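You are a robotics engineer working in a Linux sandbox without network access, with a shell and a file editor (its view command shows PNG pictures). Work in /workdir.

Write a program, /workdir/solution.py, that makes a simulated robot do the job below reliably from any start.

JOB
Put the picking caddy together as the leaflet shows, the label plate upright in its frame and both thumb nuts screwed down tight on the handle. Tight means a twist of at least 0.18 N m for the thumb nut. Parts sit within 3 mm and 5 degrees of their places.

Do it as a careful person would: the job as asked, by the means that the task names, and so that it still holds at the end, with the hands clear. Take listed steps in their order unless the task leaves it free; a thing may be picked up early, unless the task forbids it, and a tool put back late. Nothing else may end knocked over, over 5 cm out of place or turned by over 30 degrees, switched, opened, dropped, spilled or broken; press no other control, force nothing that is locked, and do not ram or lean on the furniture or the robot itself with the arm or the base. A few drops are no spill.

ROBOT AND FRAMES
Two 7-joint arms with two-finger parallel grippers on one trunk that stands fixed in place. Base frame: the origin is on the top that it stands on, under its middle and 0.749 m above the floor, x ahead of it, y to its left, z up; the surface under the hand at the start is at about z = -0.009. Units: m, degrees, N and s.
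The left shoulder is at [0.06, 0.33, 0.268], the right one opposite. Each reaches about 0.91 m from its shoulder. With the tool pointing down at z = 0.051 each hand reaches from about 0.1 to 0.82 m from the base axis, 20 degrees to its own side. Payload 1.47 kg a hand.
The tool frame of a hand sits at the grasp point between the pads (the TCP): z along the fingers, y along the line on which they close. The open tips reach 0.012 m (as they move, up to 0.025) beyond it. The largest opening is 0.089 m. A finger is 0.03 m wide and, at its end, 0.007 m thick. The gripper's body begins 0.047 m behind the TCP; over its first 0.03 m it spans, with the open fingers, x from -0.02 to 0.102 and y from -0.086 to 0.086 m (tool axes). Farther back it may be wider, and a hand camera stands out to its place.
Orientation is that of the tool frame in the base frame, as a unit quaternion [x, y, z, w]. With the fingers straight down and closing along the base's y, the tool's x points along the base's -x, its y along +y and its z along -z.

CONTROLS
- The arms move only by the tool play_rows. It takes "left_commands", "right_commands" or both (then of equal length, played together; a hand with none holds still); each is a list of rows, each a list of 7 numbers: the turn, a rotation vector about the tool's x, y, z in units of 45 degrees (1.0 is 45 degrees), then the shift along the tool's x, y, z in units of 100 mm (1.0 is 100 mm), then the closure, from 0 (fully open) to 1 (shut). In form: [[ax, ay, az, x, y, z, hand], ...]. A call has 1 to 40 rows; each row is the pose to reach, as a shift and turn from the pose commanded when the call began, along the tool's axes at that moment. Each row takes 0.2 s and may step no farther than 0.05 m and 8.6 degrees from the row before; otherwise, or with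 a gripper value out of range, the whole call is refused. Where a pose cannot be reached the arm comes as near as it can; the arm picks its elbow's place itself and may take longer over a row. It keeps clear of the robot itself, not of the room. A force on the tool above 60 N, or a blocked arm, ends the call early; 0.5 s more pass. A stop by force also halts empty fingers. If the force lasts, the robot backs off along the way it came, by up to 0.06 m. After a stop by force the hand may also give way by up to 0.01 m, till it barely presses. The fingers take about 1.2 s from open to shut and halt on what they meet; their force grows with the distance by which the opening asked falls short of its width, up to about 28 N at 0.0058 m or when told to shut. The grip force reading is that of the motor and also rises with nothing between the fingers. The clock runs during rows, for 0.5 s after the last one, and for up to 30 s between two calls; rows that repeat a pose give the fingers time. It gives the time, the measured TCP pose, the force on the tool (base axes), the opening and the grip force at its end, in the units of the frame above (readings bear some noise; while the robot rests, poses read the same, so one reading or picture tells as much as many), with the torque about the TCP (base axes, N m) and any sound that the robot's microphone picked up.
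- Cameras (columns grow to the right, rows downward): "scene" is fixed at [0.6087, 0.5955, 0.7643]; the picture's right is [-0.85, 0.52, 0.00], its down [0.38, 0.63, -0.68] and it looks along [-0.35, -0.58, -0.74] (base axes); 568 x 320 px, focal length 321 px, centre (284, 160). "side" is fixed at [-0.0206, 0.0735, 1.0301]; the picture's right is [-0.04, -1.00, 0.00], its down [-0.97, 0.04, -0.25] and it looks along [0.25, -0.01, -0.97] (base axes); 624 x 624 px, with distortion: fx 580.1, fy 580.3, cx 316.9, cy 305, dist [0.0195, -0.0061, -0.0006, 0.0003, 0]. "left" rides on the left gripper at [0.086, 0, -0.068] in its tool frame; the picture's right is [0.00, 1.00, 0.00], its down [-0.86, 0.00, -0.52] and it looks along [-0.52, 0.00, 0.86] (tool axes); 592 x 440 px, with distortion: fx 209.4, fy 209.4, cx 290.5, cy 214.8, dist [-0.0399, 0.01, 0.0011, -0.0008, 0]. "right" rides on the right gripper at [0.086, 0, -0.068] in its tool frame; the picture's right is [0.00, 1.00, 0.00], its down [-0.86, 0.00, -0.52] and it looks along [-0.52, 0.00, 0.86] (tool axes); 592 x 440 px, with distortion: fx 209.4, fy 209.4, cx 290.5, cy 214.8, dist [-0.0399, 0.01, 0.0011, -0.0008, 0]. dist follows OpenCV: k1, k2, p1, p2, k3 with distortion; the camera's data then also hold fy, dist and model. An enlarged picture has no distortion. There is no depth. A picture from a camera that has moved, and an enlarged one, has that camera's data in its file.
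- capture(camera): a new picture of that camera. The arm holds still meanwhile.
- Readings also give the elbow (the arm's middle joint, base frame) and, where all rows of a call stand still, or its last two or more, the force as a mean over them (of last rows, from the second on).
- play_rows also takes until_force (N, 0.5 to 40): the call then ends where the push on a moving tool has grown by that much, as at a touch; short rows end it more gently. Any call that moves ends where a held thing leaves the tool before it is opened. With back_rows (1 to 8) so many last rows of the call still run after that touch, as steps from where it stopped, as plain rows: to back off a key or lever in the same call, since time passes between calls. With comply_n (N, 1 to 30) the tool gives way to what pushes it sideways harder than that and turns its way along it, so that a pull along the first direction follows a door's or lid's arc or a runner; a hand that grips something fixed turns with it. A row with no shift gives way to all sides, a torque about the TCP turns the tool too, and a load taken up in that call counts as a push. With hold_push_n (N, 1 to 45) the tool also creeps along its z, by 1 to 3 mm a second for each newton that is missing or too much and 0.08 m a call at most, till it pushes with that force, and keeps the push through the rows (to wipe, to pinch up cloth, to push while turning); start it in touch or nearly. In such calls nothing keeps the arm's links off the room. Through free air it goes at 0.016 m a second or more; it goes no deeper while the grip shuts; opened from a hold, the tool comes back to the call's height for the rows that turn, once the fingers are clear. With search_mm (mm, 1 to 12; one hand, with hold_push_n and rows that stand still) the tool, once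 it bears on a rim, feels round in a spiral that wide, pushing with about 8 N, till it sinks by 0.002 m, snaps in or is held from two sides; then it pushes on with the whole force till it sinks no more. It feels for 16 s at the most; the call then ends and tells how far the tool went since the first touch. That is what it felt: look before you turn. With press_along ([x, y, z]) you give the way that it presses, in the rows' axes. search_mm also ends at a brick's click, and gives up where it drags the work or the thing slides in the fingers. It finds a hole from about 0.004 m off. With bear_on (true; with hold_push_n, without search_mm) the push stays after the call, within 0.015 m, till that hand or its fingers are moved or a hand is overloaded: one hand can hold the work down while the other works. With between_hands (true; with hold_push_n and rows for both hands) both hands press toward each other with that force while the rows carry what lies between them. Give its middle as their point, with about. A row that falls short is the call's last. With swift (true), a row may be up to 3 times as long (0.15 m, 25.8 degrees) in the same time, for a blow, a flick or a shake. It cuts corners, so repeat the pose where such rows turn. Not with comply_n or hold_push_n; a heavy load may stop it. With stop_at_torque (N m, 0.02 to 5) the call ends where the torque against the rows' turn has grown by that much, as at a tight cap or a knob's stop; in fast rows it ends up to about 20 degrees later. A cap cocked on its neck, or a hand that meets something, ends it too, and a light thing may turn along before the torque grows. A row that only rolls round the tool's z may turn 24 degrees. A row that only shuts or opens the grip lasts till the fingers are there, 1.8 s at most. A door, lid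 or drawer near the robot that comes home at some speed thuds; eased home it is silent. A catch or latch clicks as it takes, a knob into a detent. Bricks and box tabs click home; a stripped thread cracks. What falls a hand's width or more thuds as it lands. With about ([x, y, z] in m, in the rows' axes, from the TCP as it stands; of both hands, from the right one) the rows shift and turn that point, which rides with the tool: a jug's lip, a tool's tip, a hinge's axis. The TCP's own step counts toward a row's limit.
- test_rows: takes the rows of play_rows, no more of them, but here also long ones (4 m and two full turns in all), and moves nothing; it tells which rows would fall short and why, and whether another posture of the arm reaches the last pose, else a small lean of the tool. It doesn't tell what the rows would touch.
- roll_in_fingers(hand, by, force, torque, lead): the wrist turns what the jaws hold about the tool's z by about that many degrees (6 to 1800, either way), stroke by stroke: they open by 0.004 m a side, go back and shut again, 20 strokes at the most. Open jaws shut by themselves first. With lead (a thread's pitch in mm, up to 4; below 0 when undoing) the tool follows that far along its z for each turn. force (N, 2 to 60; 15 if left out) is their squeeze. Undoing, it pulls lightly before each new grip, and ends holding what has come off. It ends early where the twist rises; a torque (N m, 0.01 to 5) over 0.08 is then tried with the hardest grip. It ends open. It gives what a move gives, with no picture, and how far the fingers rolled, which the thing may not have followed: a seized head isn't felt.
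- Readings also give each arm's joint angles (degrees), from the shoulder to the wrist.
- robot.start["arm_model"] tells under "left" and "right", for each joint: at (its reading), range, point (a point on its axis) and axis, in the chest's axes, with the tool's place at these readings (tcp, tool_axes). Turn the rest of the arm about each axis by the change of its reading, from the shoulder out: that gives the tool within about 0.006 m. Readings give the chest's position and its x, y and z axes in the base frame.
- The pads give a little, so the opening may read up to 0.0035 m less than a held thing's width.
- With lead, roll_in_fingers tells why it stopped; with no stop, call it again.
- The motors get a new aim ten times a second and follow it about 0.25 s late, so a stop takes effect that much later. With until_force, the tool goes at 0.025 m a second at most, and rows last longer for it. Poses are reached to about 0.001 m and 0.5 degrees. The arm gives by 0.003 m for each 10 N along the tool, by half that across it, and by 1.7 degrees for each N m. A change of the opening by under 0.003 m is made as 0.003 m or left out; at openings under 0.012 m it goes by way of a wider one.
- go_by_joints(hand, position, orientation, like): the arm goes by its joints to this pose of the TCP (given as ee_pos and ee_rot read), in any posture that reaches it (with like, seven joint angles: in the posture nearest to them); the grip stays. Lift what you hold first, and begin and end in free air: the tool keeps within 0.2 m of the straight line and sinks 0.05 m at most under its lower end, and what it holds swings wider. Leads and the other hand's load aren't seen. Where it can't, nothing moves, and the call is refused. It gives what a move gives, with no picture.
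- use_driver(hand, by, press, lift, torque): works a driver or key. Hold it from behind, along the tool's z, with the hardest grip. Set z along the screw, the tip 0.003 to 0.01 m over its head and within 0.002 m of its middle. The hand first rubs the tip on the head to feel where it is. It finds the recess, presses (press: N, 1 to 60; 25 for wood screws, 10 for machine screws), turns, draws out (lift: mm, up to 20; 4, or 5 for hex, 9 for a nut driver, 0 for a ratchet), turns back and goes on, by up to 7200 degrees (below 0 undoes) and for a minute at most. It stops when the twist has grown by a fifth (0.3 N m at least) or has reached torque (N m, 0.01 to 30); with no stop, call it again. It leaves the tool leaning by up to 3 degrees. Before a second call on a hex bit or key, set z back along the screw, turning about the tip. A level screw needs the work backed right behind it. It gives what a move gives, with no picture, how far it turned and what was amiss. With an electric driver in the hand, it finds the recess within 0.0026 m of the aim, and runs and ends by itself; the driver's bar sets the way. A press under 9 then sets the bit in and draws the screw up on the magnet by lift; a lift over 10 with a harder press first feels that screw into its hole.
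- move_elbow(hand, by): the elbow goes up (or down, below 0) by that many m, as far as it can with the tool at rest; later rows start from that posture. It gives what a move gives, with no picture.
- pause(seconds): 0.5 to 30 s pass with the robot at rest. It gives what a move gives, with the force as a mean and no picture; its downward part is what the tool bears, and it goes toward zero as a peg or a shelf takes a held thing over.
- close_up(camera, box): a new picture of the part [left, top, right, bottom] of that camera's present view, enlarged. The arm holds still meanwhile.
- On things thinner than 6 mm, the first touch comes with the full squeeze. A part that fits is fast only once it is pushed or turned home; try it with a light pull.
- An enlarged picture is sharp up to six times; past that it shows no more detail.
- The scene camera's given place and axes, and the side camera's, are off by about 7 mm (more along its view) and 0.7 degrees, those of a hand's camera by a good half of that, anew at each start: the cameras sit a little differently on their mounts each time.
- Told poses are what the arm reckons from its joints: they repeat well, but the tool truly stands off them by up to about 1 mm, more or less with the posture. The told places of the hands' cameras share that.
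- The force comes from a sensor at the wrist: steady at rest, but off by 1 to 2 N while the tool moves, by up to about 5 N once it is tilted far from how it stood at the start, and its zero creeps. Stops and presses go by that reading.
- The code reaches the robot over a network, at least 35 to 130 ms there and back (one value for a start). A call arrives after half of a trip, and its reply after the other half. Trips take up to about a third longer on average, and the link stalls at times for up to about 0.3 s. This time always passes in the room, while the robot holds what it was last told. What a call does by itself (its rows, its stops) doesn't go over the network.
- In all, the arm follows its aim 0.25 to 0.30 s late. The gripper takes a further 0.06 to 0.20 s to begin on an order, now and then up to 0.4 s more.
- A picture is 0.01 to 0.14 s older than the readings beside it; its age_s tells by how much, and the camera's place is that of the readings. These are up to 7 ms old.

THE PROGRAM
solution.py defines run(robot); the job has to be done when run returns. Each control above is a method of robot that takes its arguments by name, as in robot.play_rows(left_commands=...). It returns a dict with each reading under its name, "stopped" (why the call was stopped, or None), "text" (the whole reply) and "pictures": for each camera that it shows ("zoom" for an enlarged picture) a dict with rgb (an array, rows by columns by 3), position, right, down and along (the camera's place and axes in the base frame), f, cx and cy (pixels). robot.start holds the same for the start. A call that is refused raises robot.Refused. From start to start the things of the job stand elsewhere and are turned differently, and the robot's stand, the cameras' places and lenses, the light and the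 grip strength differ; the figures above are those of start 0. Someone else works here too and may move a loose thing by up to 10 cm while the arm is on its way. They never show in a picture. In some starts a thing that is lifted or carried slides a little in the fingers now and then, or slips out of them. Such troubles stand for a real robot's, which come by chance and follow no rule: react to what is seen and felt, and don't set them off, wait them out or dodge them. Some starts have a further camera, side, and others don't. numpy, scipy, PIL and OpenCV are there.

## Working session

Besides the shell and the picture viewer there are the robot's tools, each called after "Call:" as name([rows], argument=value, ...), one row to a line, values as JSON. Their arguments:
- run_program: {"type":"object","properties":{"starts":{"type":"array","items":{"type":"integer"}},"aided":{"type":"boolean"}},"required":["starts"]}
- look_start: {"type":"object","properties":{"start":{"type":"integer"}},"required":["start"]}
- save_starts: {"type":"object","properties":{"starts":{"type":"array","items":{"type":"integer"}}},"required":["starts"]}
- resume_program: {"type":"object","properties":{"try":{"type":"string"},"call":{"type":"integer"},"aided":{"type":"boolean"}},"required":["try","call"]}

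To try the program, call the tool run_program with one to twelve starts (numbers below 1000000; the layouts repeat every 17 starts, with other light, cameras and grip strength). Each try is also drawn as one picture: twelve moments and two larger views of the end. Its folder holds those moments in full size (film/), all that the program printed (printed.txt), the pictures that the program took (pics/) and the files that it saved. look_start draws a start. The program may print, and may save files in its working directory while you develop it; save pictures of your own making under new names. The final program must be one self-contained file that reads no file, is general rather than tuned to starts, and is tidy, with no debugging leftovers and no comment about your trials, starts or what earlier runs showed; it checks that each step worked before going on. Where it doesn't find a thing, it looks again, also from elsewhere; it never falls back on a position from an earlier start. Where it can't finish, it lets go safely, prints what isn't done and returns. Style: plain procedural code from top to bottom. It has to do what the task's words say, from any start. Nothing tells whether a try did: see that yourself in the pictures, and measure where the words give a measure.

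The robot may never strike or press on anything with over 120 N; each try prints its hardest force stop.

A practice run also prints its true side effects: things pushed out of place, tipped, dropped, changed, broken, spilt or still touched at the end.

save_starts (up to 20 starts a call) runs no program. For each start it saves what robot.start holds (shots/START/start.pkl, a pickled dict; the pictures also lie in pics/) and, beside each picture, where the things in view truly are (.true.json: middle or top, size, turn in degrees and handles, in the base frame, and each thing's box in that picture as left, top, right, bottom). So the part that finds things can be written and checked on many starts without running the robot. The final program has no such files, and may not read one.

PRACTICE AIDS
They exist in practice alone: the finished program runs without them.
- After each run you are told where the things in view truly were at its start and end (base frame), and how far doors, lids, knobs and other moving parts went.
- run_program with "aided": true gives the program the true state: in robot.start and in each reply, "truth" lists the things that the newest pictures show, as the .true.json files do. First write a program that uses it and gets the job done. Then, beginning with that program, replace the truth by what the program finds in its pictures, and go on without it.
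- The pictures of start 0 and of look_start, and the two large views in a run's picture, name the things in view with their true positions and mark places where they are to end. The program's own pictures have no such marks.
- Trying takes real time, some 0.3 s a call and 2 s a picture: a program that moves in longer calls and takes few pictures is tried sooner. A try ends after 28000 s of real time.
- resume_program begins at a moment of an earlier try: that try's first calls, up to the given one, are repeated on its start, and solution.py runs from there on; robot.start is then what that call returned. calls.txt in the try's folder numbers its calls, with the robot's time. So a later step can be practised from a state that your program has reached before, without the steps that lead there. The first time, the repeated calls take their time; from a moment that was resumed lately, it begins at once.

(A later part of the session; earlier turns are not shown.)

```bash
cd /workdir && sed -n 1230,1610p final.py
```

```text
def take_stock(job):
    """Calibrate both hand cameras, and find the things, the table's height and the plates' stands."""
    views = []
    for hand in HANDS:
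        own = survey(job, hand, 0.40)
        job.correction[hand] = calibrate(own)
        for view in own:
            view.pose = view.pose @ job.correction[hand]
        job.lens[hand] = own[0]
        views += own
    find_things(job, views)
    if any(thing.lost for thing in job.things):
        find_things(job, views + survey(job, "right", 0.37) + survey(job, "left", 0.37))
    if job.tub.lost:
        raise Setback("the tub is not to be seen")
    found = [thing for thing in job.things if not thing.lost]
    job.table = np.median([thing.pose[2, 3] - thing.shape.foot for thing in found]) - 0.3 * MM
    job.fixtures += moved(shift(z=job.table), [TABLE]) + moved(job.tub.pose, [WALL])
    for thing in found:
        thing.pose[2, 3] = job.table + thing.shape.foot
        if thing.shape.foot:
            length, width = {"partition": (25, 20), "divider": (30, 24), "label": (19, 19)}[thing.kind]
            job.fixtures += moved(thing.pose, [box(-length, length, s * 3, s * width, -5, 15) for s in (-1, 1)])


def best_fit(job, thing, views, freedom, pivot=np.eye(4), tries=8):
    """Fit a thing from several guesses within its freedom; the later ones are mixed with the best fit so far.

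    Tells whether the views bear it out, and if so keeps its pose."""
    boxes = obstacles(job, thing) + (hand_now(job, thing.hand)[:-2] if thing.hand else [])
    chance, guess, fits = np.random.default_rng(0), np.zeros(6), []
    while len(fits) < tries:
        pose, support = fit(thing.shape.edges, thing.pose, views, freedom, boxes, pivot=pivot, guess=guess)
        fits.append((pose, support, colour_share(thing.shape, pose, views, boxes) if views else 0))
        pose, support, share = max(fits, key=lambda result: result[1] * (1 + result[2]))
        guess, step = chance.uniform(-freedom, freedom), inv(thing.pose @ pivot) @ pose @ pivot
        if len(fits) >= 20:
            guess = np.choose(chance.integers(3, size=6), [guess, np.r_[step[:3, 3], np.radians(twist(step))], 0])
    if support > 0.25 and support * share > 0.15:
        thing.pose = pose
    return thing.pose is pose


def look_at(job, hand, *things):
    return [view for thing in things for view in close_views(job, hand, placed(thing.pose, thing.shape.edges[:, :3]))]


def look_twice(job, hand, *things):
    """Close pictures from where a hand is and, for the depth, from a step to its side."""
    views, here, body = look_at(job, hand, *things), job.aim[hand], hand_boxes(job.opening[hand])
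    room = surroundings(job, hand)
    for y, z in product((0.05, -0.05, 0.025, -0.025), (-0.015, -0.04)):
        there = here @ shift(0, y, z)
        if gap_along([here, there], body, room, 3 * MM) > 2 * MM and in_reach(job, hand, [there]):
            follow(job, hand, [there], 0.02)
            views += look_at(job, hand, *things)
            follow(job, hand, [here], 0.02)
            break
    return views


def viewpoints(hand, eye, point, room):
    """Tool poses, well clear of the room, from which a hand's camera sees a point from a place; easiest first."""
    options, body = [], hand_boxes(WIDEST)
    for yaw, pitch in product(range(0, 360, 30), (-20, 0, 20, 40)):
        pose = camera_over(*eye, yaw, pitch)
        x, y, z = placed(inv(pose @ MOUNT), point)
        cost = strain(hand, pose) + (x / z / 0.5) ** 2 + ((y / z + 0.3) / 0.3) ** 2 + abs(pitch) / 40
        if cost < 8 and gap_along([pose, raised(pose, 0.1)], body, room, 16 * MM) > 15 * MM:
            options.append((cost, pose))
    return [pose for _, pose in sorted(options, key=lambda option: option[0])[:4]]


def look_round(job, point, spread, height):
    """Pictures of what lies round a point, from above and from three or four sides."""
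    points = point + spread * np.array(list(product((-1, 0, 1), (-1, 0, 1), [0])))
    eyes = [point + height * np.r_[(0.35 if angle % 90 else 0.65) * turn(z=angle)[:2, 0], 1]
            for angle in (45, 135, 225, 315, 0, 90, 270, 180)]
    poses = {hand: [viewpoints(hand, eye, point, obstacles(job)) for eye in eyes] for hand in HANDS}
    views, visited = [], set()
    for hand in sorted(HANDS, key=lambda hand: 3 * (hand in job.parked) - sum(map(len, poses[hand][:4]))):
        take_turn(job, hand, WIDEST)
        for k in sorted(set(range(len(eyes))) - visited):
            path = len(visited) < 4 and next(filter(None, (way_to(job, hand, pose) for pose in poses[hand][k])), None)
            if path and not try_path(job, hand, path):
                views += close_views(job, hand, points, int(np.clip(750 * spread / height, 150, 400)))
                visited.add(k)
        if len(visited) >= 3:
            break
    return views


def search(job, thing):
    """Find a thing that has fallen or was moved: near its last place, then all over. Tells whether it did."""
    loose = [other for other in job.things if other.kind in ("handle", "nut") and not other.seated]
    shape, centre, boxes, found = thing.shape, middle(thing.shape), obstacles(job, thing, *loose), []
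    taken = [other.pose for other in job.things if other.kind == thing.kind and not other.lost]
    last = np.r_[(thing.pose @ centre)[:2, 3], job.table]
    tiles = placed(job.tub.pose, list(product((-0.18, 0.07, 0.32), (-0.5, -0.25, 0, 0.25, 0.5), [0])))
    for point in [last] + sorted(tiles, key=lambda tile: np.linalg.norm(tile - last)):
        views = look_round(job, point, 0.17, 0.32)
        guesses = [thing.rested] + find_fallen(shape, views, point, 0.18, boxes, taken) if views else []
        likely = ranked(shape, guesses, views, boxes, taken)
        for pose in [pose for merit, pose in likely[:1] if merit > 0.33]:
            views = look_round(job, (pose @ centre)[:3, 3], 0.8 * shape.edges[:, 0].max(), 0.26) or views
            flips = [pose @ centre @ turn(y=angle) @ inv(centre) for angle in (0, 90, 180, 270)]
            flips = ranked(shape, flips, views, boxes, taken)
            found += sorted(flips, key=lambda flip: -flip[0] * (1 + chamfer_support(shape, flip[1], views, boxes)))[:1]
        if any(merit > 0.45 for merit, _ in found):
            break
    merit, pose = max(found, key=lambda entry: entry[0], default=(0, None))
    if merit > 0.3:
        thing.pose, thing.lost, thing.measured = pose, False, True
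    return not thing.lost


# ---------------------------------------------------------------- taking and setting

def let_go(job, hand, grasp):
    """Open the fingers and draw them back."""
    if job.held and job.held.hand == hand:
        job.held.hand = job.held = None
    grip(job, hand, grasp.opening)
    follow(job, hand, [job.aim[hand] @ shift(z=-grasp.bite - 20 * MM)], 0.015)


def take(job, thing, hand, grasp):
    """Take a thing from where it rests, or from the other hand."""
    travel(job, hand, poised(thing, grasp))
    lean = 0 if np.abs(thing.pose[2, :3]).max() > 0.9999 else 3
    freedom = leeway(3, 3, 6 if thing.missed else 1 + lean / 2, lean, lean, 20 if thing.kind == "nut" else 3)
    pivot = inv(thing.pose) @ shift(*(thing.pose @ grasp.anchor)[:3, 3])
    if not best_fit(job, thing, look_twice(job, hand, thing), freedom, pivot, 30 if thing.missed or thing.hand else 8):
        thing.lost = True
        raise Setback("it is not where it was")
    target = thing.pose @ grasp.pose
    way_in = subdivide(job.aim[hand], [poised(thing, grasp, 10 * MM), target, target], 0.035)
    if not play(job, hand, way_in, until_force=6):
        grip(job, hand, 0)
    error = inv(tool(job, hand)) @ target
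    if abs(job.reading[hand + "_width"] - grasp.width) > min(0.4 * grasp.width, 4 * MM):
        thing.missed.append(grasp)
        let_go(job, hand, grasp)
        raise Setback("the fingers did not get it")
    giver = (thing.hand, thing.grasp) if thing.hand else None
    job.held, thing.hand = thing, hand
    thing.grasp = altered(grasp, pose=grasp.pose @ inv(shift(error[0, 3], 0, error[2, 3]) @ turn(y=twist(error)[1])))
    if giver:
        let_go(job, *giver)


def lift(job, thing):
    """Lift a thing off gently, and let go if it is caught on something."""
    hand, start, thing.rested = thing.hand, job.aim[thing.hand], thing.pose
    if play(job, hand, [raised(start, 10 * MM)], until_force=15):
        thing.missed.append(thing.grasp)
        play(job, hand, subdivide(job.aim[hand], [start], 0.01), until_force=30)
        let_go(job, hand, thing.grasp)
        raise Setback("it is caught on something")


def bearing_down(job, hand, force):
    """The options with which a hand keeps up a push straight down."""
    return {"hold_push_n": force, "press_along": (-job.aim[hand][2, :3]).tolist()}


def push(job, thing):
    """Push a thing that no hand can take into the open, with shut fingers. Tells whether there was a way to."""
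    plan = plan_push(job, thing)
    if plan is None:
        return False
    hand, start, end, on_top = plan
    travel(job, hand, behind(start))
    play(job, hand, subdivide(job.aim[hand], [raised(start, 5 * MM), raised(start, -3 * MM)], 1.5 * MM), until_force=3)
    low = raised(job.aim[hand], 0 if on_top else 1 * MM)
    options = bearing_down(job, hand, 5) if on_top else {"until_force": 15}
    play(job, hand, subdivide(job.aim[hand], [low] * 5 + [end @ inv(start) @ low], 4 * MM), **options)
    thing.pose, thing.lost = shift(*(job.aim[hand] - low)[:2, 3]) @ thing.pose, True
    follow(job, hand, [behind(job.aim[hand])], 0.01)
    return True


def check_hold(job, thing, views, freedom, tries=8):
    """See how a thing sits in the fingers now. Tells whether the views show that."""
    seen = best_fit(job, thing, views, freedom, thing.grasp.anchor @ shift(z=8 * MM), tries)
    thing.grasp = altered(thing.grasp, pose=inv(thing.pose) @ tool(job, thing.hand))
    return seen


def hold_out(job, thing, goal, second):
    """Hold a thing out to the other hand, which comes up to look at it."""
    other = OTHER[thing.hand]
    travel(job, thing.hand, goal @ thing.grasp.pose)
    take_turn(job, other, second.opening)
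    travel(job, other, poised(thing, second, 60 * MM))
    thing.measured = check_hold(job, thing, look_twice(job, other, thing), leeway(10, 1, 10, 1, 18, 1), 100)
    thing.lost = not thing.measured


def lower(job, thing, goal, entry, force):
    """Lower a held thing till it bears, gently at its guides and at the end. Gives its height over the goal."""
    target, rows = goal @ thing.grasp.pose, [job.aim[thing.hand]]
    for height, stride in ((entry + 10 * MM, 5), (entry - 5 * MM, 1.5), (10 * MM, 5), (-4 * MM, 1.5)):
        if height < rows[-1][2, 3] - target[2, 3]:
            rows += subdivide(rows[-1], [raised(target, height)], stride * MM)
    play(job, thing.hand, rows[1:], until_force=force)
    return thing.pose[2, 3] - goal[2, 3]


def set_down(job, thing, goal, height=25 * MM):
    """Bring a held thing to some height over a pose on the table, lower it till it bears, and let go."""
    hand = thing.hand
    travel(job, hand, raised(goal @ thing.grasp.pose, height))
    lower(job, thing, goal, 0, 4)
    let_go(job, hand, thing.grasp)
    thing.pose, thing.measured = goal, True


def put_aside(job, thing):
    """Lay a held thing down just as it is held: on a free place or, failing that, right where it is."""
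    park(job, OTHER[thing.hand])
    points = placed(thing.pose, thing.shape.edges[:, :3])
    below = raised(thing.pose, job.table - points[:, 2].min())
    place = free_places(job, thing, obstacles(job, thing))[0][1]
    goal = shift(*place[:2, 3] - points[:, :2].mean(0)) @ below
    if way_to(job, thing.hand, raised(goal @ thing.grasp.pose, 70 * MM)):
        set_down(job, thing, goal, 70 * MM)
    else:
        lower(job, thing, below, 0, 4)
        let_go(job, thing.hand, thing.grasp)
    thing.lost = True


def press(job, thing, goal, **options):
    """Keep a light push down on a held thing for a while. Gives its height over the goal."""
    hand = thing.hand
    play(job, hand, [job.aim[hand]] * 25, **bearing_down(job, hand, 8), **options)
    return thing.pose[2, 3] - goal[2, 3]


def insert(job, thing, seat):
    """Bring a held thing over its seat, look closely, and lower it in. Where it catches, feel for the way."""
    hand, shape = thing.hand, thing.shape
    hover = raised(job.tub.pose @ seat @ thing.grasp.pose, shape.entry + 25 * MM)
    freedom = {"handle": leeway(0, 0, 12, 2, 3, 0.5), "nut": leeway(0, 1, 9)}.get(thing.kind, leeway(0, 1, 0))
    travel(job, hand, hover)
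    for _ in range(2):
        best_fit(job, job.tub, look_at(job, hand, job.tub), leeway(2, 2, 0, 0, 0, 0.5), tries=4)
        check_hold(job, thing, look_at(job, hand, thing), freedom)
        goal = job.tub.pose @ seat
        for feel in ({}, {"search_mm": 4}):
            if lower(job, thing, goal, shape.entry, 7) < shape.slack or press(job, thing, goal, **feel) < shape.slack:
                return
        follow(job, hand, [raised(job.aim[hand], hover[2, 3] - job.aim[hand][2, 3])], 0.005)
    thing.measured = False
    raise Setback("it does not go in")


def screw_down(job, nut):
    """Turn a nut that is held on its stud till it stops. It counts as tight once a fresh grip gets it no farther."""
    hand, rolled = nut.hand, 0
    for _ in range(5):
        job.reading = job.robot.roll_in_fingers(hand=hand, by=1080, force=20, torque=0.29, lead=1.0)
        job.aim[hand] = tool(job, hand)
        rolled += job.reading["fingers rolled"]
        if job.reading["stopped"]:
            break
    nut.tight = "torque asked for" in (job.reading["stopped"] or "") and rolled < 30


# ---------------------------------------------------------------- the job

def offset(job, thing, seat):
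    """How far a thing is from its seat, sideways and in height."""
    x, y, z = np.abs(placed(inv(job.tub.pose @ seat), thing.pose[:3, 3]))
    return max(x, y), z


def is_seated(job, thing, seat):
    aside, height = offset(job, thing, seat)
    if thing.hand or thing.lost or height > 2.8 * MM:
        return False
    if thing.kind == "nut":
        return thing.tight and aside < 6 * MM
    return aside < 3.5 * MM and min(apart(thing.pose, pose)[1] for pose in turned(thing, job.tub.pose @ seat)) < 4


def carry_out(job, thing, seat, plan):
    """Take a thing and, as planned, hold it out, set it down, put it in its seat or screw it down there."""
    hand, resting = plan.hand, not thing.hand
    aside, height = offset(job, thing, seat)
    on_stud = thing.kind == "nut" and aside < 6 * MM and height < thing.shape.slack
    if hand != thing.hand:
        take(job, thing, hand, plan.grasp)
    if resting and not on_stud:
        lift(job, thing)
    park(job, OTHER[hand])
    if not on_stud:
        raise_elbow(job, hand)
    if plan.purpose == "hand":
        hold_out(job, thing, plan.goal, plan.second)
    elif plan.purpose == "table":
        set_down(job, thing, plan.goal)
    else:
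        seat = inv(job.tub.pose) @ plan.goal
        if on_stud:
            screw_down(job, thing)
        else:
            insert(job, thing, seat)
        let_go(job, hand, thing.grasp)
        thing.pose = job.tub.pose @ seat
        freedom = {"nut": leeway(2, 2, 8, 0, 0, 22),
                   "handle": leeway(2, 2, 6, 0, 1, 1)}.get(thing.kind, leeway(1, 2, 5, 0, 0, 2))
        if not best_fit(job, thing, look_twice(job, hand, thing), freedom, tries=16):
            thing.lost = True
            raise Setback("it is not in its place")


def install(job, thing, seat):
    """Get a thing into its seat, whatever befalls it on the way. Tells whether it is there."""
    looked_again = False
    for _ in range(20):
        try:
            if thing.lost and thing.hand:
                put_aside(job, thing)
            if thing.lost and not search(job, thing):
                print(f"The {thing.kind} is nowhere to be seen.")
                return False
            if is_seated(job, thing, seat):
                thing.pose, thing.seated = job.tub.pose @ seat, True
                return True
            plan = plan_carry(job, thing, seat)
            if plan:
                carry_out(job, thing, seat, plan)
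            elif thing.hand:
                put_aside(job, thing)
            elif not push(job, thing):
                print(f"No hand can get at the {thing.kind}.")
                if looked_again:
                    return False
                thing.lost = looked_again = True
        except (Setback, job.robot.Refused) as setback:
            print(f"Setback with the {thing.kind}: {setback}")
    return False


def wind_up(job):
    """Put down what is still held, and take the hands away."""
    for hand in sorted(HANDS, key=lambda hand: bool(load_of(job, hand))):
        try:
            if load_of(job, hand):
                put_aside(job, job.held)
            park(job, hand)
        except (Setback, job.robot.Refused) as setback:
            print(f"The {hand} hand is not parked: {setback}")


def run(robot):
    job = SimpleNamespace(
        robot=robot, reading=robot.start, aim={}, opening=dict.fromkeys(HANDS, WIDEST), held=None,
        parked=set(), trail={hand: [] for hand in HANDS}, lens={}, correction=dict.fromkeys(HANDS, np.eye(4)),
        things=[], tub=None, fixtures=list(STAND), table=-5 * MM)
    steps = list(SEATS)
    try:
        raise_hands(job)
        take_stock(job)
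        for kind, seat in SEATS:
            loose = [thing for thing in job.things if thing.kind == kind and not thing.seated]
            if not install(job, min(loose, key=lambda thing: (thing.lost, thing.pose[1, 3])), seat):
                break
            steps.pop(0)
    except (Setback, robot.Refused) as setback:
        print(f"Cannot begin: {setback}")
    finally:
        wind_up(job)
        print("Not done: " + ", ".join(kind for kind, _ in steps) if steps else "The caddy is put together.")
```

```bash
cd /workdir && cmp final.py solution.py && md5sum solution.py && cp -r src src_v8 && cp final.py final_v8.py
```

```text
f20b5ecdba9bf93d6875816a93322b77  solution.py
```

Call:
run_program(starts=[69,70,71,72,73,74,75,76,77,78,79,80])

```text
start 69: the program ran to its end; ended at 1107 s after 584 calls; force stops 0; side effects: none; picture: runs/033_start69/film.png
truly, at the start (base frame, m): long partition middle [0.375, -0.181, 0.029], turned -89.0 degrees; short divider middle [0.321, 0.438, 0.028], turned 1.0 degrees; short divider middle [0.322, 0.388, 0.028], turned 1.0 degrees; short divider middle [0.323, 0.338, 0.028], turned 1.0 degrees; short divider middle [0.324, 0.288, 0.028], turned 1.0 degrees; label plate middle [0.213, 0.34, 0.021], turned -89.0 degrees; carry handle middle [0.27, -0.206, 0.023], turned -83.0 degrees; thumb nut middle [0.13, 0.018, -0.001], turned 30.0 degrees; thumb nut middle [0.095, -0.193, -0.001], turned 72.0 degrees; leaflet middle [0.5, 0.15, 0.123], turned -89.0 degrees; caddy tub middle [0.265, 0.091, 0.036], turned -89.0 degrees
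truly, at the end (base frame, m): long partition middle [0.268, 0.092, 0.028], turned -89.0 degrees; short divider middle [0.228, 0.133, 0.027], turned 1.0 degrees; short divider middle [0.306, 0.135, 0.027], turned 2.0 degrees; short divider middle [0.23, 0.048, 0.027], turned 2.0 degrees; short divider middle [0.309, 0.05, 0.027], turned 1.0 degrees; label plate middle [0.185, 0.09, 0.05], turned -89.0 degrees; carry handle middle [0.268, 0.092, 0.094], turned -89.0 degrees; thumb nut middle [0.265, 0.202, 0.076], turned 73.0 degrees; thumb nut middle [0.271, -0.018, 0.076], turned 69.0 degrees
Setback with the label: it slipped out of the fingers
The caddy is put together.

start 70: the program ran to its end; ended at 1862 s after 1029 calls; force stops 0; side effects: none; picture: runs/033_start70/film.png
truly, at the start (base frame, m): long partition middle [0.406, 0.0, 0.029], turned -96.0 degrees; short divider middle [0.431, 0.621, 0.028], turned -6.0 degrees; short divider middle [0.425, 0.571, 0.028], turned -6.0 degrees; short divider middle [0.42, 0.522, 0.028], turned -6.0 degrees; short divider middle [0.415, 0.472, 0.028], turned -6.0 degrees; label plate middle [0.311, 0.538, 0.021], turned -96.0 degrees; carry handle middle [0.195, -0.114, 0.023], turned 21.0 degrees; thumb nut middle [0.488, 0.043, -0.001], turned 23.0 degrees; thumb nut middle [0.583, 0.007, -0.001], turned -76.0 degrees; caddy tub middle [0.331, 0.285, 0.036], turned -96.0 degrees; leaflet middle [0.614, 0.359, 0.124], turned -98.0 degrees
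truly, at the end (base frame, m): long partition middle [0.335, 0.284, 0.028], turned -95.0 degrees; short divider middle [0.299, 0.33, 0.027], turned -5.0 degrees; short divider middle [0.377, 0.323, 0.027], turned -5.0 degrees; short divider middle [0.292, 0.246, 0.027], turned -5.0 degrees; short divider middle [0.37, 0.238, 0.027], turned -5.0 degrees; label plate middle [0.253, 0.292, 0.05], turned 85.0 degrees; carry handle middle [0.336, 0.284, 0.095], turned 85.0 degrees; thumb nut middle [0.359, 0.366, 0.006], turned -93.0 degrees; thumb nut middle [0.325, 0.174, 0.077], turned -116.0 degrees
Setback with the handle: it slipped out of the fingers
Setback with the nut: it is not in its place
No hand can get at the nut.
No hand can get at the nut.
Not done: nut

start 71: the program ran to its end; ended at 943 s after 513 calls; force stops 0; side effects: none; picture: runs/033_start71/film.png
truly, at the start (base frame, m): long partition middle [0.372, -0.123, 0.031], turned -93.0 degrees; short divider middle [0.364, 0.498, 0.03], turned -3.0 degrees; short divider middle [0.361, 0.448, 0.03], turned -3.0 degrees; short divider middle [0.359, 0.398, 0.03], turned -3.0 degrees; short divider middle [0.356, 0.348, 0.03], turned -3.0 degrees; label plate middle [0.249, 0.409, 0.023], turned -93.0 degrees; carry handle middle [0.192, -0.012, 0.025], turned 170.0 degrees; thumb nut middle [0.423, 0.195, 0.001], turned 19.0 degrees; thumb nut middle [0.127, -0.205, 0.001], turned -101.0 degrees; leaflet middle [0.599, 0.186, 0.125], turned -106.0 degrees; caddy tub middle [0.283, 0.157, 0.038], turned -93.0 degrees
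truly, at the end (base frame, m): long partition middle [0.287, 0.156, 0.03], turned -92.0 degrees; short divider middle [0.249, 0.199, 0.029], turned -2.0 degrees; short divider middle [0.328, 0.196, 0.029], turned -2.0 degrees; short divider middle [0.246, 0.115, 0.029], turned -2.0 degrees; short divider middle [0.325, 0.112, 0.029], turned -2.0 degrees; label plate middle [0.204, 0.159, 0.052], turned 88.0 degrees; carry handle middle [0.287, 0.155, 0.097], turned 88.0 degrees; thumb nut middle [0.291, 0.266, 0.079], turned -39.0 degrees; thumb nut middle [0.282, 0.046, 0.079], turned -114.0 degrees
The caddy is put together.

start 72: the program ran to its end; ended at 967 s after 447 calls; force stops 0; side effects: none; picture: runs/033_start72/film.png
truly, at the start (base frame, m): long partition middle [0.333, -0.226, 0.033], turned -96.0 degrees; short divider middle [0.358, 0.395, 0.031], turned -6.0 degrees; short divider middle [0.353, 0.345, 0.031], turned -6.0 degrees; short divider middle [0.348, 0.296, 0.031], turned -6.0 degrees; short divider middle [0.342, 0.246, 0.031], turned -6.0 degrees; label plate middle [0.239, 0.312, 0.024], turned -96.0 degrees; carry handle middle [0.043, -0.174, 0.026], turned 170.0 degrees; thumb nut middle [0.13, 0.114, 0.002], turned 0.0 degrees; thumb nut middle [0.398, -0.196, 0.002], turned 155.0 degrees; caddy tub middle [0.259, 0.059, 0.039], turned -96.0 degrees; leaflet middle [0.593, -0.036, 0.127], turned -89.0 degrees
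truly, at the end (base frame, m): long partition middle [0.264, 0.058, 0.032], turned -96.0 degrees; short divider middle [0.228, 0.104, 0.03], turned -6.0 degrees; short divider middle [0.307, 0.096, 0.03], turned -6.0 degrees; short divider middle [0.221, 0.02, 0.03], turned -6.0 degrees; short divider middle [0.299, 0.012, 0.03], turned -6.0 degrees; label plate middle [0.181, 0.066, 0.053], turned -96.0 degrees; carry handle middle [0.263, 0.058, 0.098], turned -96.0 degrees; thumb nut middle [0.275, 0.168, 0.08], turned -74.0 degrees; thumb nut middle [0.252, -0.051, 0.08], turned 155.0 degrees
The caddy is put together.

start 73: the program ran to its end; ended at 1080 s after 516 calls; force stops 0; side effects: none; picture: runs/033_start73/film.png
truly, at the start (base frame, m): long partition middle [0.404, -0.186, 0.034], turned -87.0 degrees; short divider middle [0.334, 0.432, 0.033], turned 3.0 degrees; short divider middle [0.337, 0.382, 0.033], turned 3.0 degrees; short divider middle [0.339, 0.332, 0.033], turned 3.0 degrees; short divider middle [0.342, 0.282, 0.033], turned 3.0 degrees; label plate middle [0.229, 0.332, 0.026], turned -87.0 degrees; carry handle middle [0.308, -0.246, 0.028], turned -72.0 degrees; thumb nut middle [0.099, -0.229, 0.004], turned 19.0 degrees; thumb nut middle [0.145, -0.082, 0.004], turned 146.0 degrees; leaflet middle [0.609, 0.068, 0.128], turned -71.0 degrees; caddy tub middle [0.287, 0.084, 0.041], turned -87.0 degrees
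truly, at the end (base frame, m): long partition middle [0.292, 0.084, 0.033], turned -87.0 degrees; short divider middle [0.25, 0.124, 0.032], turned 3.0 degrees; short divider middle [0.33, 0.128, 0.032], turned 3.0 degrees; short divider middle [0.255, 0.04, 0.032], turned 3.0 degrees; short divider middle [0.334, 0.044, 0.032], turned 3.0 degrees; label plate middle [0.21, 0.08, 0.055], turned -87.0 degrees; carry handle middle [0.292, 0.084, 0.1], turned -87.0 degrees; thumb nut middle [0.297, -0.026, 0.082], turned -17.0 degrees; thumb nut middle [0.286, 0.194, 0.082], turned 119.0 degrees
Setback with the handle: it slipped out of the fingers
The caddy is put together.

start 74: the program ran to its end; ended at 1127 s after 575 calls; force stops 0; side effects: none; picture: runs/033_start74/film.png
truly, at the start (base frame, m): long partition middle [0.353, -0.503, 0.029], turned -90.0 degrees; short divider middle [0.313, 0.117, 0.028], turned 0.0 degrees; short divider middle [0.313, 0.067, 0.028], turned 0.0 degrees; short divider middle [0.313, 0.017, 0.028], turned 0.0 degrees; short divider middle [0.313, -0.033, 0.028], turned 0.0 degrees; label plate middle [0.203, 0.022, 0.021], turned -90.0 degrees; carry handle middle [0.046, -0.544, 0.023], turned -128.0 degrees; thumb nut middle [0.394, -0.233, -0.001], turned 80.0 degrees; thumb nut middle [0.262, -0.474, -0.001], turned 30.0 degrees; leaflet middle [0.57, -0.164, 0.123], turned -77.0 degrees; caddy tub middle [0.249, -0.228, 0.036], turned -90.0 degrees
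truly, at the end (base frame, m): long partition middle [0.254, -0.229, 0.028], turned 90.0 degrees; short divider middle [0.214, -0.187, 0.027], turned -179.0 degrees; short divider middle [0.293, -0.186, 0.027], turned 1.0 degrees; short divider middle [0.215, -0.271, 0.027], turned 0.0 degrees; short divider middle [0.294, -0.271, 0.027], turned 1.0 degrees; label plate middle [0.171, -0.23, 0.05], turned -90.0 degrees; carry handle middle [0.253, -0.228, 0.095], turned 90.0 degrees; thumb nut middle [0.253, -0.119, 0.077], turned 117.0 degrees; thumb nut middle [0.254, -0.339, 0.077], turned -19.0 degrees
Setback with the divider: it slipped out of the fingers
Setback with the divider: it is caught on something
Setback with the divider: it slipped out of the fingers
The caddy is put together.

start 75: the program ran to its end; ended at 925 s after 456 calls; force stops 0; side effects: none; picture: runs/033_start75/film.png
truly, at the start (base frame, m): long partition middle [0.352, -0.106, 0.034], turned -94.0 degrees; short divider middle [0.357, 0.515, 0.033], turned -4.0 degrees; short divider middle [0.353, 0.465, 0.033], turned -4.0 degrees; short divider middle [0.35, 0.415, 0.033], turned -4.0 degrees; short divider middle [0.346, 0.365, 0.033], turned -4.0 degrees; label plate middle [0.24, 0.428, 0.026], turned -94.0 degrees; carry handle middle [0.165, -0.21, 0.028], turned 150.0 degrees; thumb nut middle [0.316, -0.013, 0.004], turned -92.0 degrees; thumb nut middle [0.146, -0.038, 0.004], turned -170.0 degrees; leaflet middle [0.572, 0.146, 0.128], turned -98.0 degrees; caddy tub middle [0.268, 0.176, 0.041], turned -94.0 degrees
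truly, at the end (base frame, m): long partition middle [0.272, 0.176, 0.033], turned -94.0 degrees; short divider middle [0.236, 0.22, 0.032], turned -4.0 degrees; short divider middle [0.314, 0.215, 0.032], turned -4.0 degrees; short divider middle [0.23, 0.136, 0.032], turned -4.0 degrees; short divider middle [0.308, 0.132, 0.032], turned -4.0 degrees; label plate middle [0.19, 0.181, 0.055], turned 86.0 degrees; carry handle middle [0.272, 0.177, 0.1], turned 86.0 degrees; thumb nut middle [0.279, 0.286, 0.082], turned -106.0 degrees; thumb nut middle [0.264, 0.066, 0.082], turned 119.0 degrees
The caddy is put together.

start 76: the program ran to its end; ended at 1067 s after 556 calls; force stops 0; side effects: none; picture: runs/033_start76/film.png
truly, at the start (base frame, m): long partition middle [0.395, -0.21, 0.038], turned -88.0 degrees; short divider middle [0.329, 0.408, 0.036], turned 2.0 degrees; short divider middle [0.331, 0.358, 0.036], turned 2.0 degrees; short divider middle [0.333, 0.308, 0.036], turned 2.0 degrees; short divider middle [0.335, 0.258, 0.036], turned 2.0 degrees; label plate middle [0.223, 0.308, 0.029], turned -88.0 degrees; carry handle middle [0.34, -0.269, 0.031], turned -78.0 degrees; thumb nut middle [0.128, -0.211, 0.007], turned -8.0 degrees; thumb nut middle [0.053, -0.218, 0.007], turned 62.0 degrees; leaflet middle [0.507, 0.118, 0.132], turned -89.0 degrees; caddy tub middle [0.28, 0.061, 0.044], turned -88.0 degrees
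truly, at the end (base frame, m): long partition middle [0.283, 0.061, 0.037], turned -88.0 degrees; short divider middle [0.242, 0.102, 0.035], turned 3.0 degrees; short divider middle [0.32, 0.105, 0.035], turned 2.0 degrees; short divider middle [0.245, 0.018, 0.035], turned 3.0 degrees; short divider middle [0.324, 0.021, 0.035], turned 3.0 degrees; label plate middle [0.201, 0.058, 0.058], turned -88.0 degrees; carry handle middle [0.283, 0.062, 0.103], turned -88.0 degrees; thumb nut middle [0.278, 0.171, 0.085], turned -16.0 degrees; thumb nut middle [0.287, -0.048, 0.085], turned 26.0 degrees
The caddy is put together.

start 77: the program ran to its end; ended at 1113 s after 743 calls; force stops 0; side effects: none; picture: runs/033_start77/film.png
truly, at the start (base frame, m): long partition middle [0.355, -0.365, 0.035], turned -97.0 degrees; short divider middle [0.387, 0.255, 0.033], turned -7.0 degrees; short divider middle [0.381, 0.205, 0.033], turned -7.0 degrees; short divider middle [0.375, 0.156, 0.033], turned -7.0 degrees; short divider middle [0.37, 0.106, 0.033], turned -7.0 degrees; label plate middle [0.267, 0.173, 0.026], turned -97.0 degrees; carry handle middle [0.468, -0.438, 0.028], turned -100.0 degrees; thumb nut middle [0.118, -0.266, 0.004], turned -7.0 degrees; thumb nut middle [0.293, -0.315, 0.004], turned 172.0 degrees; leaflet middle [0.63, -0.074, 0.129], turned -107.0 degrees; caddy tub middle [0.284, -0.08, 0.041], turned -97.0 degrees
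truly, at the end (base frame, m): long partition middle [0.288, -0.081, 0.034], turned 83.0 degrees; short divider middle [0.254, -0.035, 0.032], turned -7.0 degrees; short divider middle [0.332, -0.044, 0.032], turned -6.0 degrees; short divider middle [0.244, -0.118, 0.032], turned -7.0 degrees; short divider middle [0.323, -0.127, 0.032], turned -6.0 degrees; label plate middle [0.206, -0.072, 0.055], turned -96.0 degrees; carry handle middle [0.288, -0.08, 0.1], turned 84.0 degrees; thumb nut middle [0.301, 0.028, 0.082], turned 68.0 degrees; thumb nut middle [0.276, -0.19, 0.082], turned -158.0 degrees
The caddy is put together.

start 78: the program ran to its end; ended at 966 s after 501 calls; force stops 0; side effects: none; picture: runs/033_start78/film.png
truly, at the start (base frame, m): long partition middle [0.405, -0.28, 0.029], turned -85.0 degrees; short divider middle [0.316, 0.335, 0.027], turned 5.0 degrees; short divider middle [0.32, 0.285, 0.027], turned 5.0 degrees; short divider middle [0.324, 0.235, 0.027], turned 5.0 degrees; short divider middle [0.328, 0.185, 0.027], turned 5.0 degrees; label plate middle [0.214, 0.231, 0.02], turned -85.0 degrees; carry handle middle [0.324, -0.322, 0.022], turned -101.0 degrees; thumb nut middle [0.545, -0.263, -0.002], turned -137.0 degrees; thumb nut middle [0.204, -0.372, -0.002], turned -158.0 degrees; leaflet middle [0.562, 0.021, 0.123], turned -90.0 degrees; caddy tub middle [0.28, -0.014, 0.035], turned -85.0 degrees
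truly, at the end (base frame, m): long partition middle [0.284, -0.014, 0.028], turned -85.0 degrees; short divider middle [0.241, 0.024, 0.026], turned 5.0 degrees; short divider middle [0.32, 0.031, 0.026], turned 5.0 degrees; short divider middle [0.249, -0.06, 0.026], turned 5.0 degrees; short divider middle [0.328, -0.053, 0.026], turned 5.0 degrees; label plate middle [0.202, -0.022, 0.049], turned -85.0 degrees; carry handle middle [0.285, -0.014, 0.094], turned -85.0 degrees; thumb nut middle [0.275, 0.095, 0.076], turned -107.0 degrees; thumb nut middle [0.293, -0.124, 0.076], turned -151.0 degrees
The caddy is put together.

start 79: the program ran to its end; ended at 1184 s after 608 calls; force stops 0; side effects: none; picture: runs/033_start79/film.png
truly, at the start (base frame, m): long partition middle [0.37, -0.293, 0.035], turned -94.0 degrees; short divider middle [0.375, 0.328, 0.034], turned -4.0 degrees; short divider middle [0.372, 0.278, 0.034], turned -4.0 degrees; short divider middle [0.368, 0.228, 0.034], turned -4.0 degrees; short divider middle [0.364, 0.179, 0.034], turned -4.0 degrees; label plate middle [0.259, 0.241, 0.027], turned -94.0 degrees; carry handle middle [0.187, -0.312, 0.029], turned -82.0 degrees; thumb nut middle [0.127, -0.021, 0.005], turned -97.0 degrees; thumb nut middle [0.526, -0.231, 0.005], turned 143.0 degrees; leaflet middle [0.626, 0.022, 0.13], turned -89.0 degrees; caddy tub middle [0.287, -0.011, 0.042], turned -94.0 degrees
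truly, at the end (base frame, m): long partition middle [0.291, -0.012, 0.034], turned 86.0 degrees; short divider middle [0.255, 0.033, 0.033], turned -4.0 degrees; short divider middle [0.333, 0.028, 0.033], turned -4.0 degrees; short divider middle [0.249, -0.051, 0.033], turned -4.0 degrees; short divider middle [0.328, -0.056, 0.033], turned 176.0 degrees; label plate middle [0.209, -0.005, 0.056], turned -94.0 degrees; carry handle middle [0.291, -0.011, 0.101], turned -94.0 degrees; thumb nut middle [0.299, 0.098, 0.083], turned 152.0 degrees; thumb nut middle [0.283, -0.121, 0.083], turned -173.0 degrees
Setback with the partition: it slipped out of the fingers
Setback with the divider: it slipped out of the fingers
Setback with the nut: it slipped out of the fingers
The caddy is put together.

start 80: the program ran to its end; ended at 927 s after 433 calls; force stops 0; side effects: none; picture: runs/033_start80/film.png
truly, at the start (base frame, m): long partition middle [0.416, -0.54, 0.033], turned -84.0 degrees; short divider middle [0.316, 0.073, 0.031], turned 6.0 degrees; short divider middle [0.321, 0.023, 0.031], turned 6.0 degrees; short divider middle [0.325, -0.026, 0.031], turned 6.0 degrees; short divider middle [0.33, -0.076, 0.031], turned 6.0 degrees; label plate middle [0.215, -0.032, 0.024], turned -84.0 degrees; carry handle middle [0.179, -0.569, 0.026], turned 115.0 degrees; thumb nut middle [0.468, -0.448, 0.002], turned -85.0 degrees; thumb nut middle [0.376, -0.6, 0.002], turned -138.0 degrees; caddy tub middle [0.286, -0.276, 0.039], turned -84.0 degrees; leaflet middle [0.621, -0.283, 0.127], turned -75.0 degrees
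truly, at the end (base frame, m): long partition middle [0.289, -0.276, 0.032], turned 96.0 degrees; short divider middle [0.245, -0.238, 0.03], turned 6.0 degrees; short divider middle [0.325, -0.23, 0.03], turned 6.0 degrees; short divider middle [0.254, -0.321, 0.03], turned 6.0 degrees; short divider middle [0.333, -0.313, 0.03], turned 6.0 degrees; label plate middle [0.208, -0.284, 0.053], turned -84.0 degrees; carry handle middle [0.289, -0.275, 0.098], turned -84.0 degrees; thumb nut middle [0.278, -0.166, 0.08], turned -8.0 degrees; thumb nut middle [0.3, -0.385, 0.08], turned 172.0 degrees
The caddy is put together.
```

View /workdir/runs/033_start70/film.png

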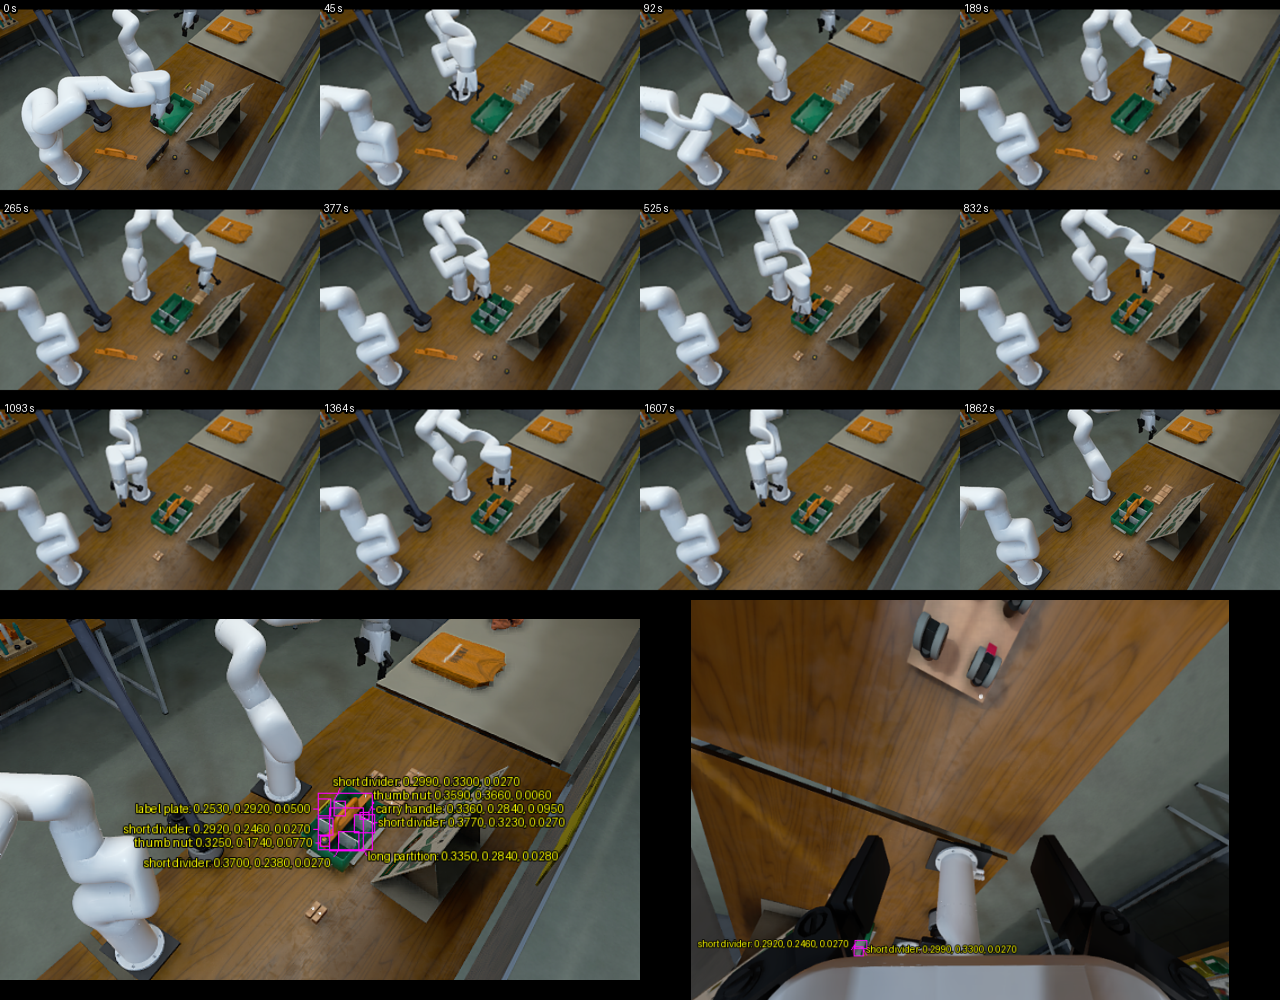

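```bash
cd /workdir/runs/033_start70 && ls | head; ls pics | wc -l; grep -n roll_in calls.txt | cut -c1-200; grep -v test_rows calls.txt | tail -150 | cut -c1-170
```

```text
calls.txt
film
film.png
pics
printed.txt
solution.py
582
375:375 604.0 s roll_in_fingers
376:376 666.2 s roll_in_fingers
377:377 701.3 s roll_in_fingers
397:397 731.1 s roll_in_fingers
757 1391.4 s close_up
759 1402.6 s play_rows
760 1402.8 s close_up
762 1406.8 s play_rows
763 1406.9 s close_up
765 1414.1 s play_rows
766 1414.2 s close_up
768 1417.0 s play_rows
769 1417.2 s close_up
770 1419.6 s move_elbow
772 1422.8 s play_rows
773 1423.0 s close_up
775 1426.6 s play_rows
776 1426.7 s close_up
778 1433.9 s play_rows
779 1434.0 s close_up
781 1437.2 s play_rows
782 1437.4 s close_up
784 1448.3 s play_rows
785 1448.4 s close_up
787 1452.0 s play_rows
788 1452.1 s close_up
790 1459.3 s play_rows
791 1459.5 s close_up
793 1462.3 s play_rows
794 1462.4 s close_up
796 1466.5 s play_rows
797 1466.7 s close_up
799 1472.1 s play_rows
800 1472.2 s close_up
802 1480.6 s play_rows
803 1482.7 s play_rows
804 1482.8 s close_up
806 1486.0 s play_rows
807 1486.2 s close_up
809 1497.4 s play_rows
810 1497.6 s close_up
812 1501.2 s play_rows
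813 1501.3 s close_up
815 1508.3 s play_rows
816 1508.5 s close_up
818 1511.0 s play_rows
819 1511.2 s close_up
820 1520.6 s move_elbow
823 1525.5 s play_rows
824 1525.7 s close_up
828 1528.6 s play_rows
829 1528.7 s close_up
831 1532.7 s play_rows
832 1532.9 s close_up
834 1539.3 s play_rows
835 1539.4 s close_up
837 1551.7 s play_rows
838 1551.8 s close_up
840 1553.8 s play_rows
841 1553.9 s close_up
843 1560.0 s play_rows
844 1560.1 s close_up
846 1564.1 s play_rows
847 1564.2 s close_up
850 1576.8 s play_rows
851 1576.9 s close_up
853 1581.7 s play_rows
854 1581.8 s close_up
856 1585.9 s play_rows
857 1586.0 s close_up
859 1592.4 s play_rows
860 1592.6 s close_up
862 1607.2 s play_rows
863 1607.3 s close_up
865 1615.5 s play_rows
866 1615.7 s close_up
868 1621.1 s play_rows
869 1621.2 s close_up
871 1624.4 s play_rows
872 1624.5 s close_up
874 1639.8 s play_rows
875 1639.9 s close_up
877 1643.1 s play_rows
878 1643.2 s close_up
880 1645.2 s play_rows
881 1645.3 s close_up
883 1650.7 s play_rows
884 1650.9 s close_up
886 1666.8 s play_rows
887 1667.0 s close_up
889 1669.8 s play_rows
890 1670.0 s close_up
892 1676.8 s play_rows
893 1676.9 s close_up
895 1679.9 s play_rows
896 1680.0 s close_up
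898 1696.4 s play_rows
899 1697.4 s play_rows
900 1697.6 s close_up
902 1700.8 s play_rows
903 1700.9 s close_up
905 1703.7 s play_rows
906 1703.8 s close_up
908 1711.1 s play_rows
909 1711.2 s close_up
911 1722.3 s play_rows
912 1722.4 s close_up
914 1725.6 s play_rows
915 1725.7 s close_up
917 1729.2 s play_rows
918 1729.3 s close_up
920 1732.5 s play_rows
921 1732.6 s close_up
922 1742.3 s move_elbow
926 1750.5 s play_rows
927 1750.6 s close_up
934 1755.3 s play_rows
935 1755.5 s close_up
937 1758.5 s play_rows
938 1758.7 s close_up
940 1761.9 s play_rows
941 1762.0 s close_up
942 1771.6 s move_elbow
944 1774.4 s play_rows
945 1774.5 s close_up
947 1778.6 s play_rows
948 1778.7 s close_up
990 1786.4 s play_rows
991 1786.5 s close_up
993 1795.7 s play_rows
994 1795.8 s close_up
996 1797.8 s play_rows
997 1798.0 s close_up
999 1804.0 s play_rows
1000 1804.1 s close_up
1002 1812.9 s play_rows
1003 1814.9 s move_elbow
1005 1820.5 s play_rows
1006 1820.6 s close_up
1008 1823.4 s play_rows
1009 1823.6 s close_up
1011 1829.6 s play_rows
1012 1829.7 s close_up
1014 1832.5 s play_rows
1015 1832.6 s close_up
1017 1843.3 s play_rows
1018 1843.4 s close_up
1020 1846.2 s play_rows
1021 1846.3 s close_up
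1023 1852.3 s play_rows
1024 1852.5 s close_up
1026 1855.7 s play_rows
1027 1855.8 s close_up
1029 1861.9 s play_rows
```

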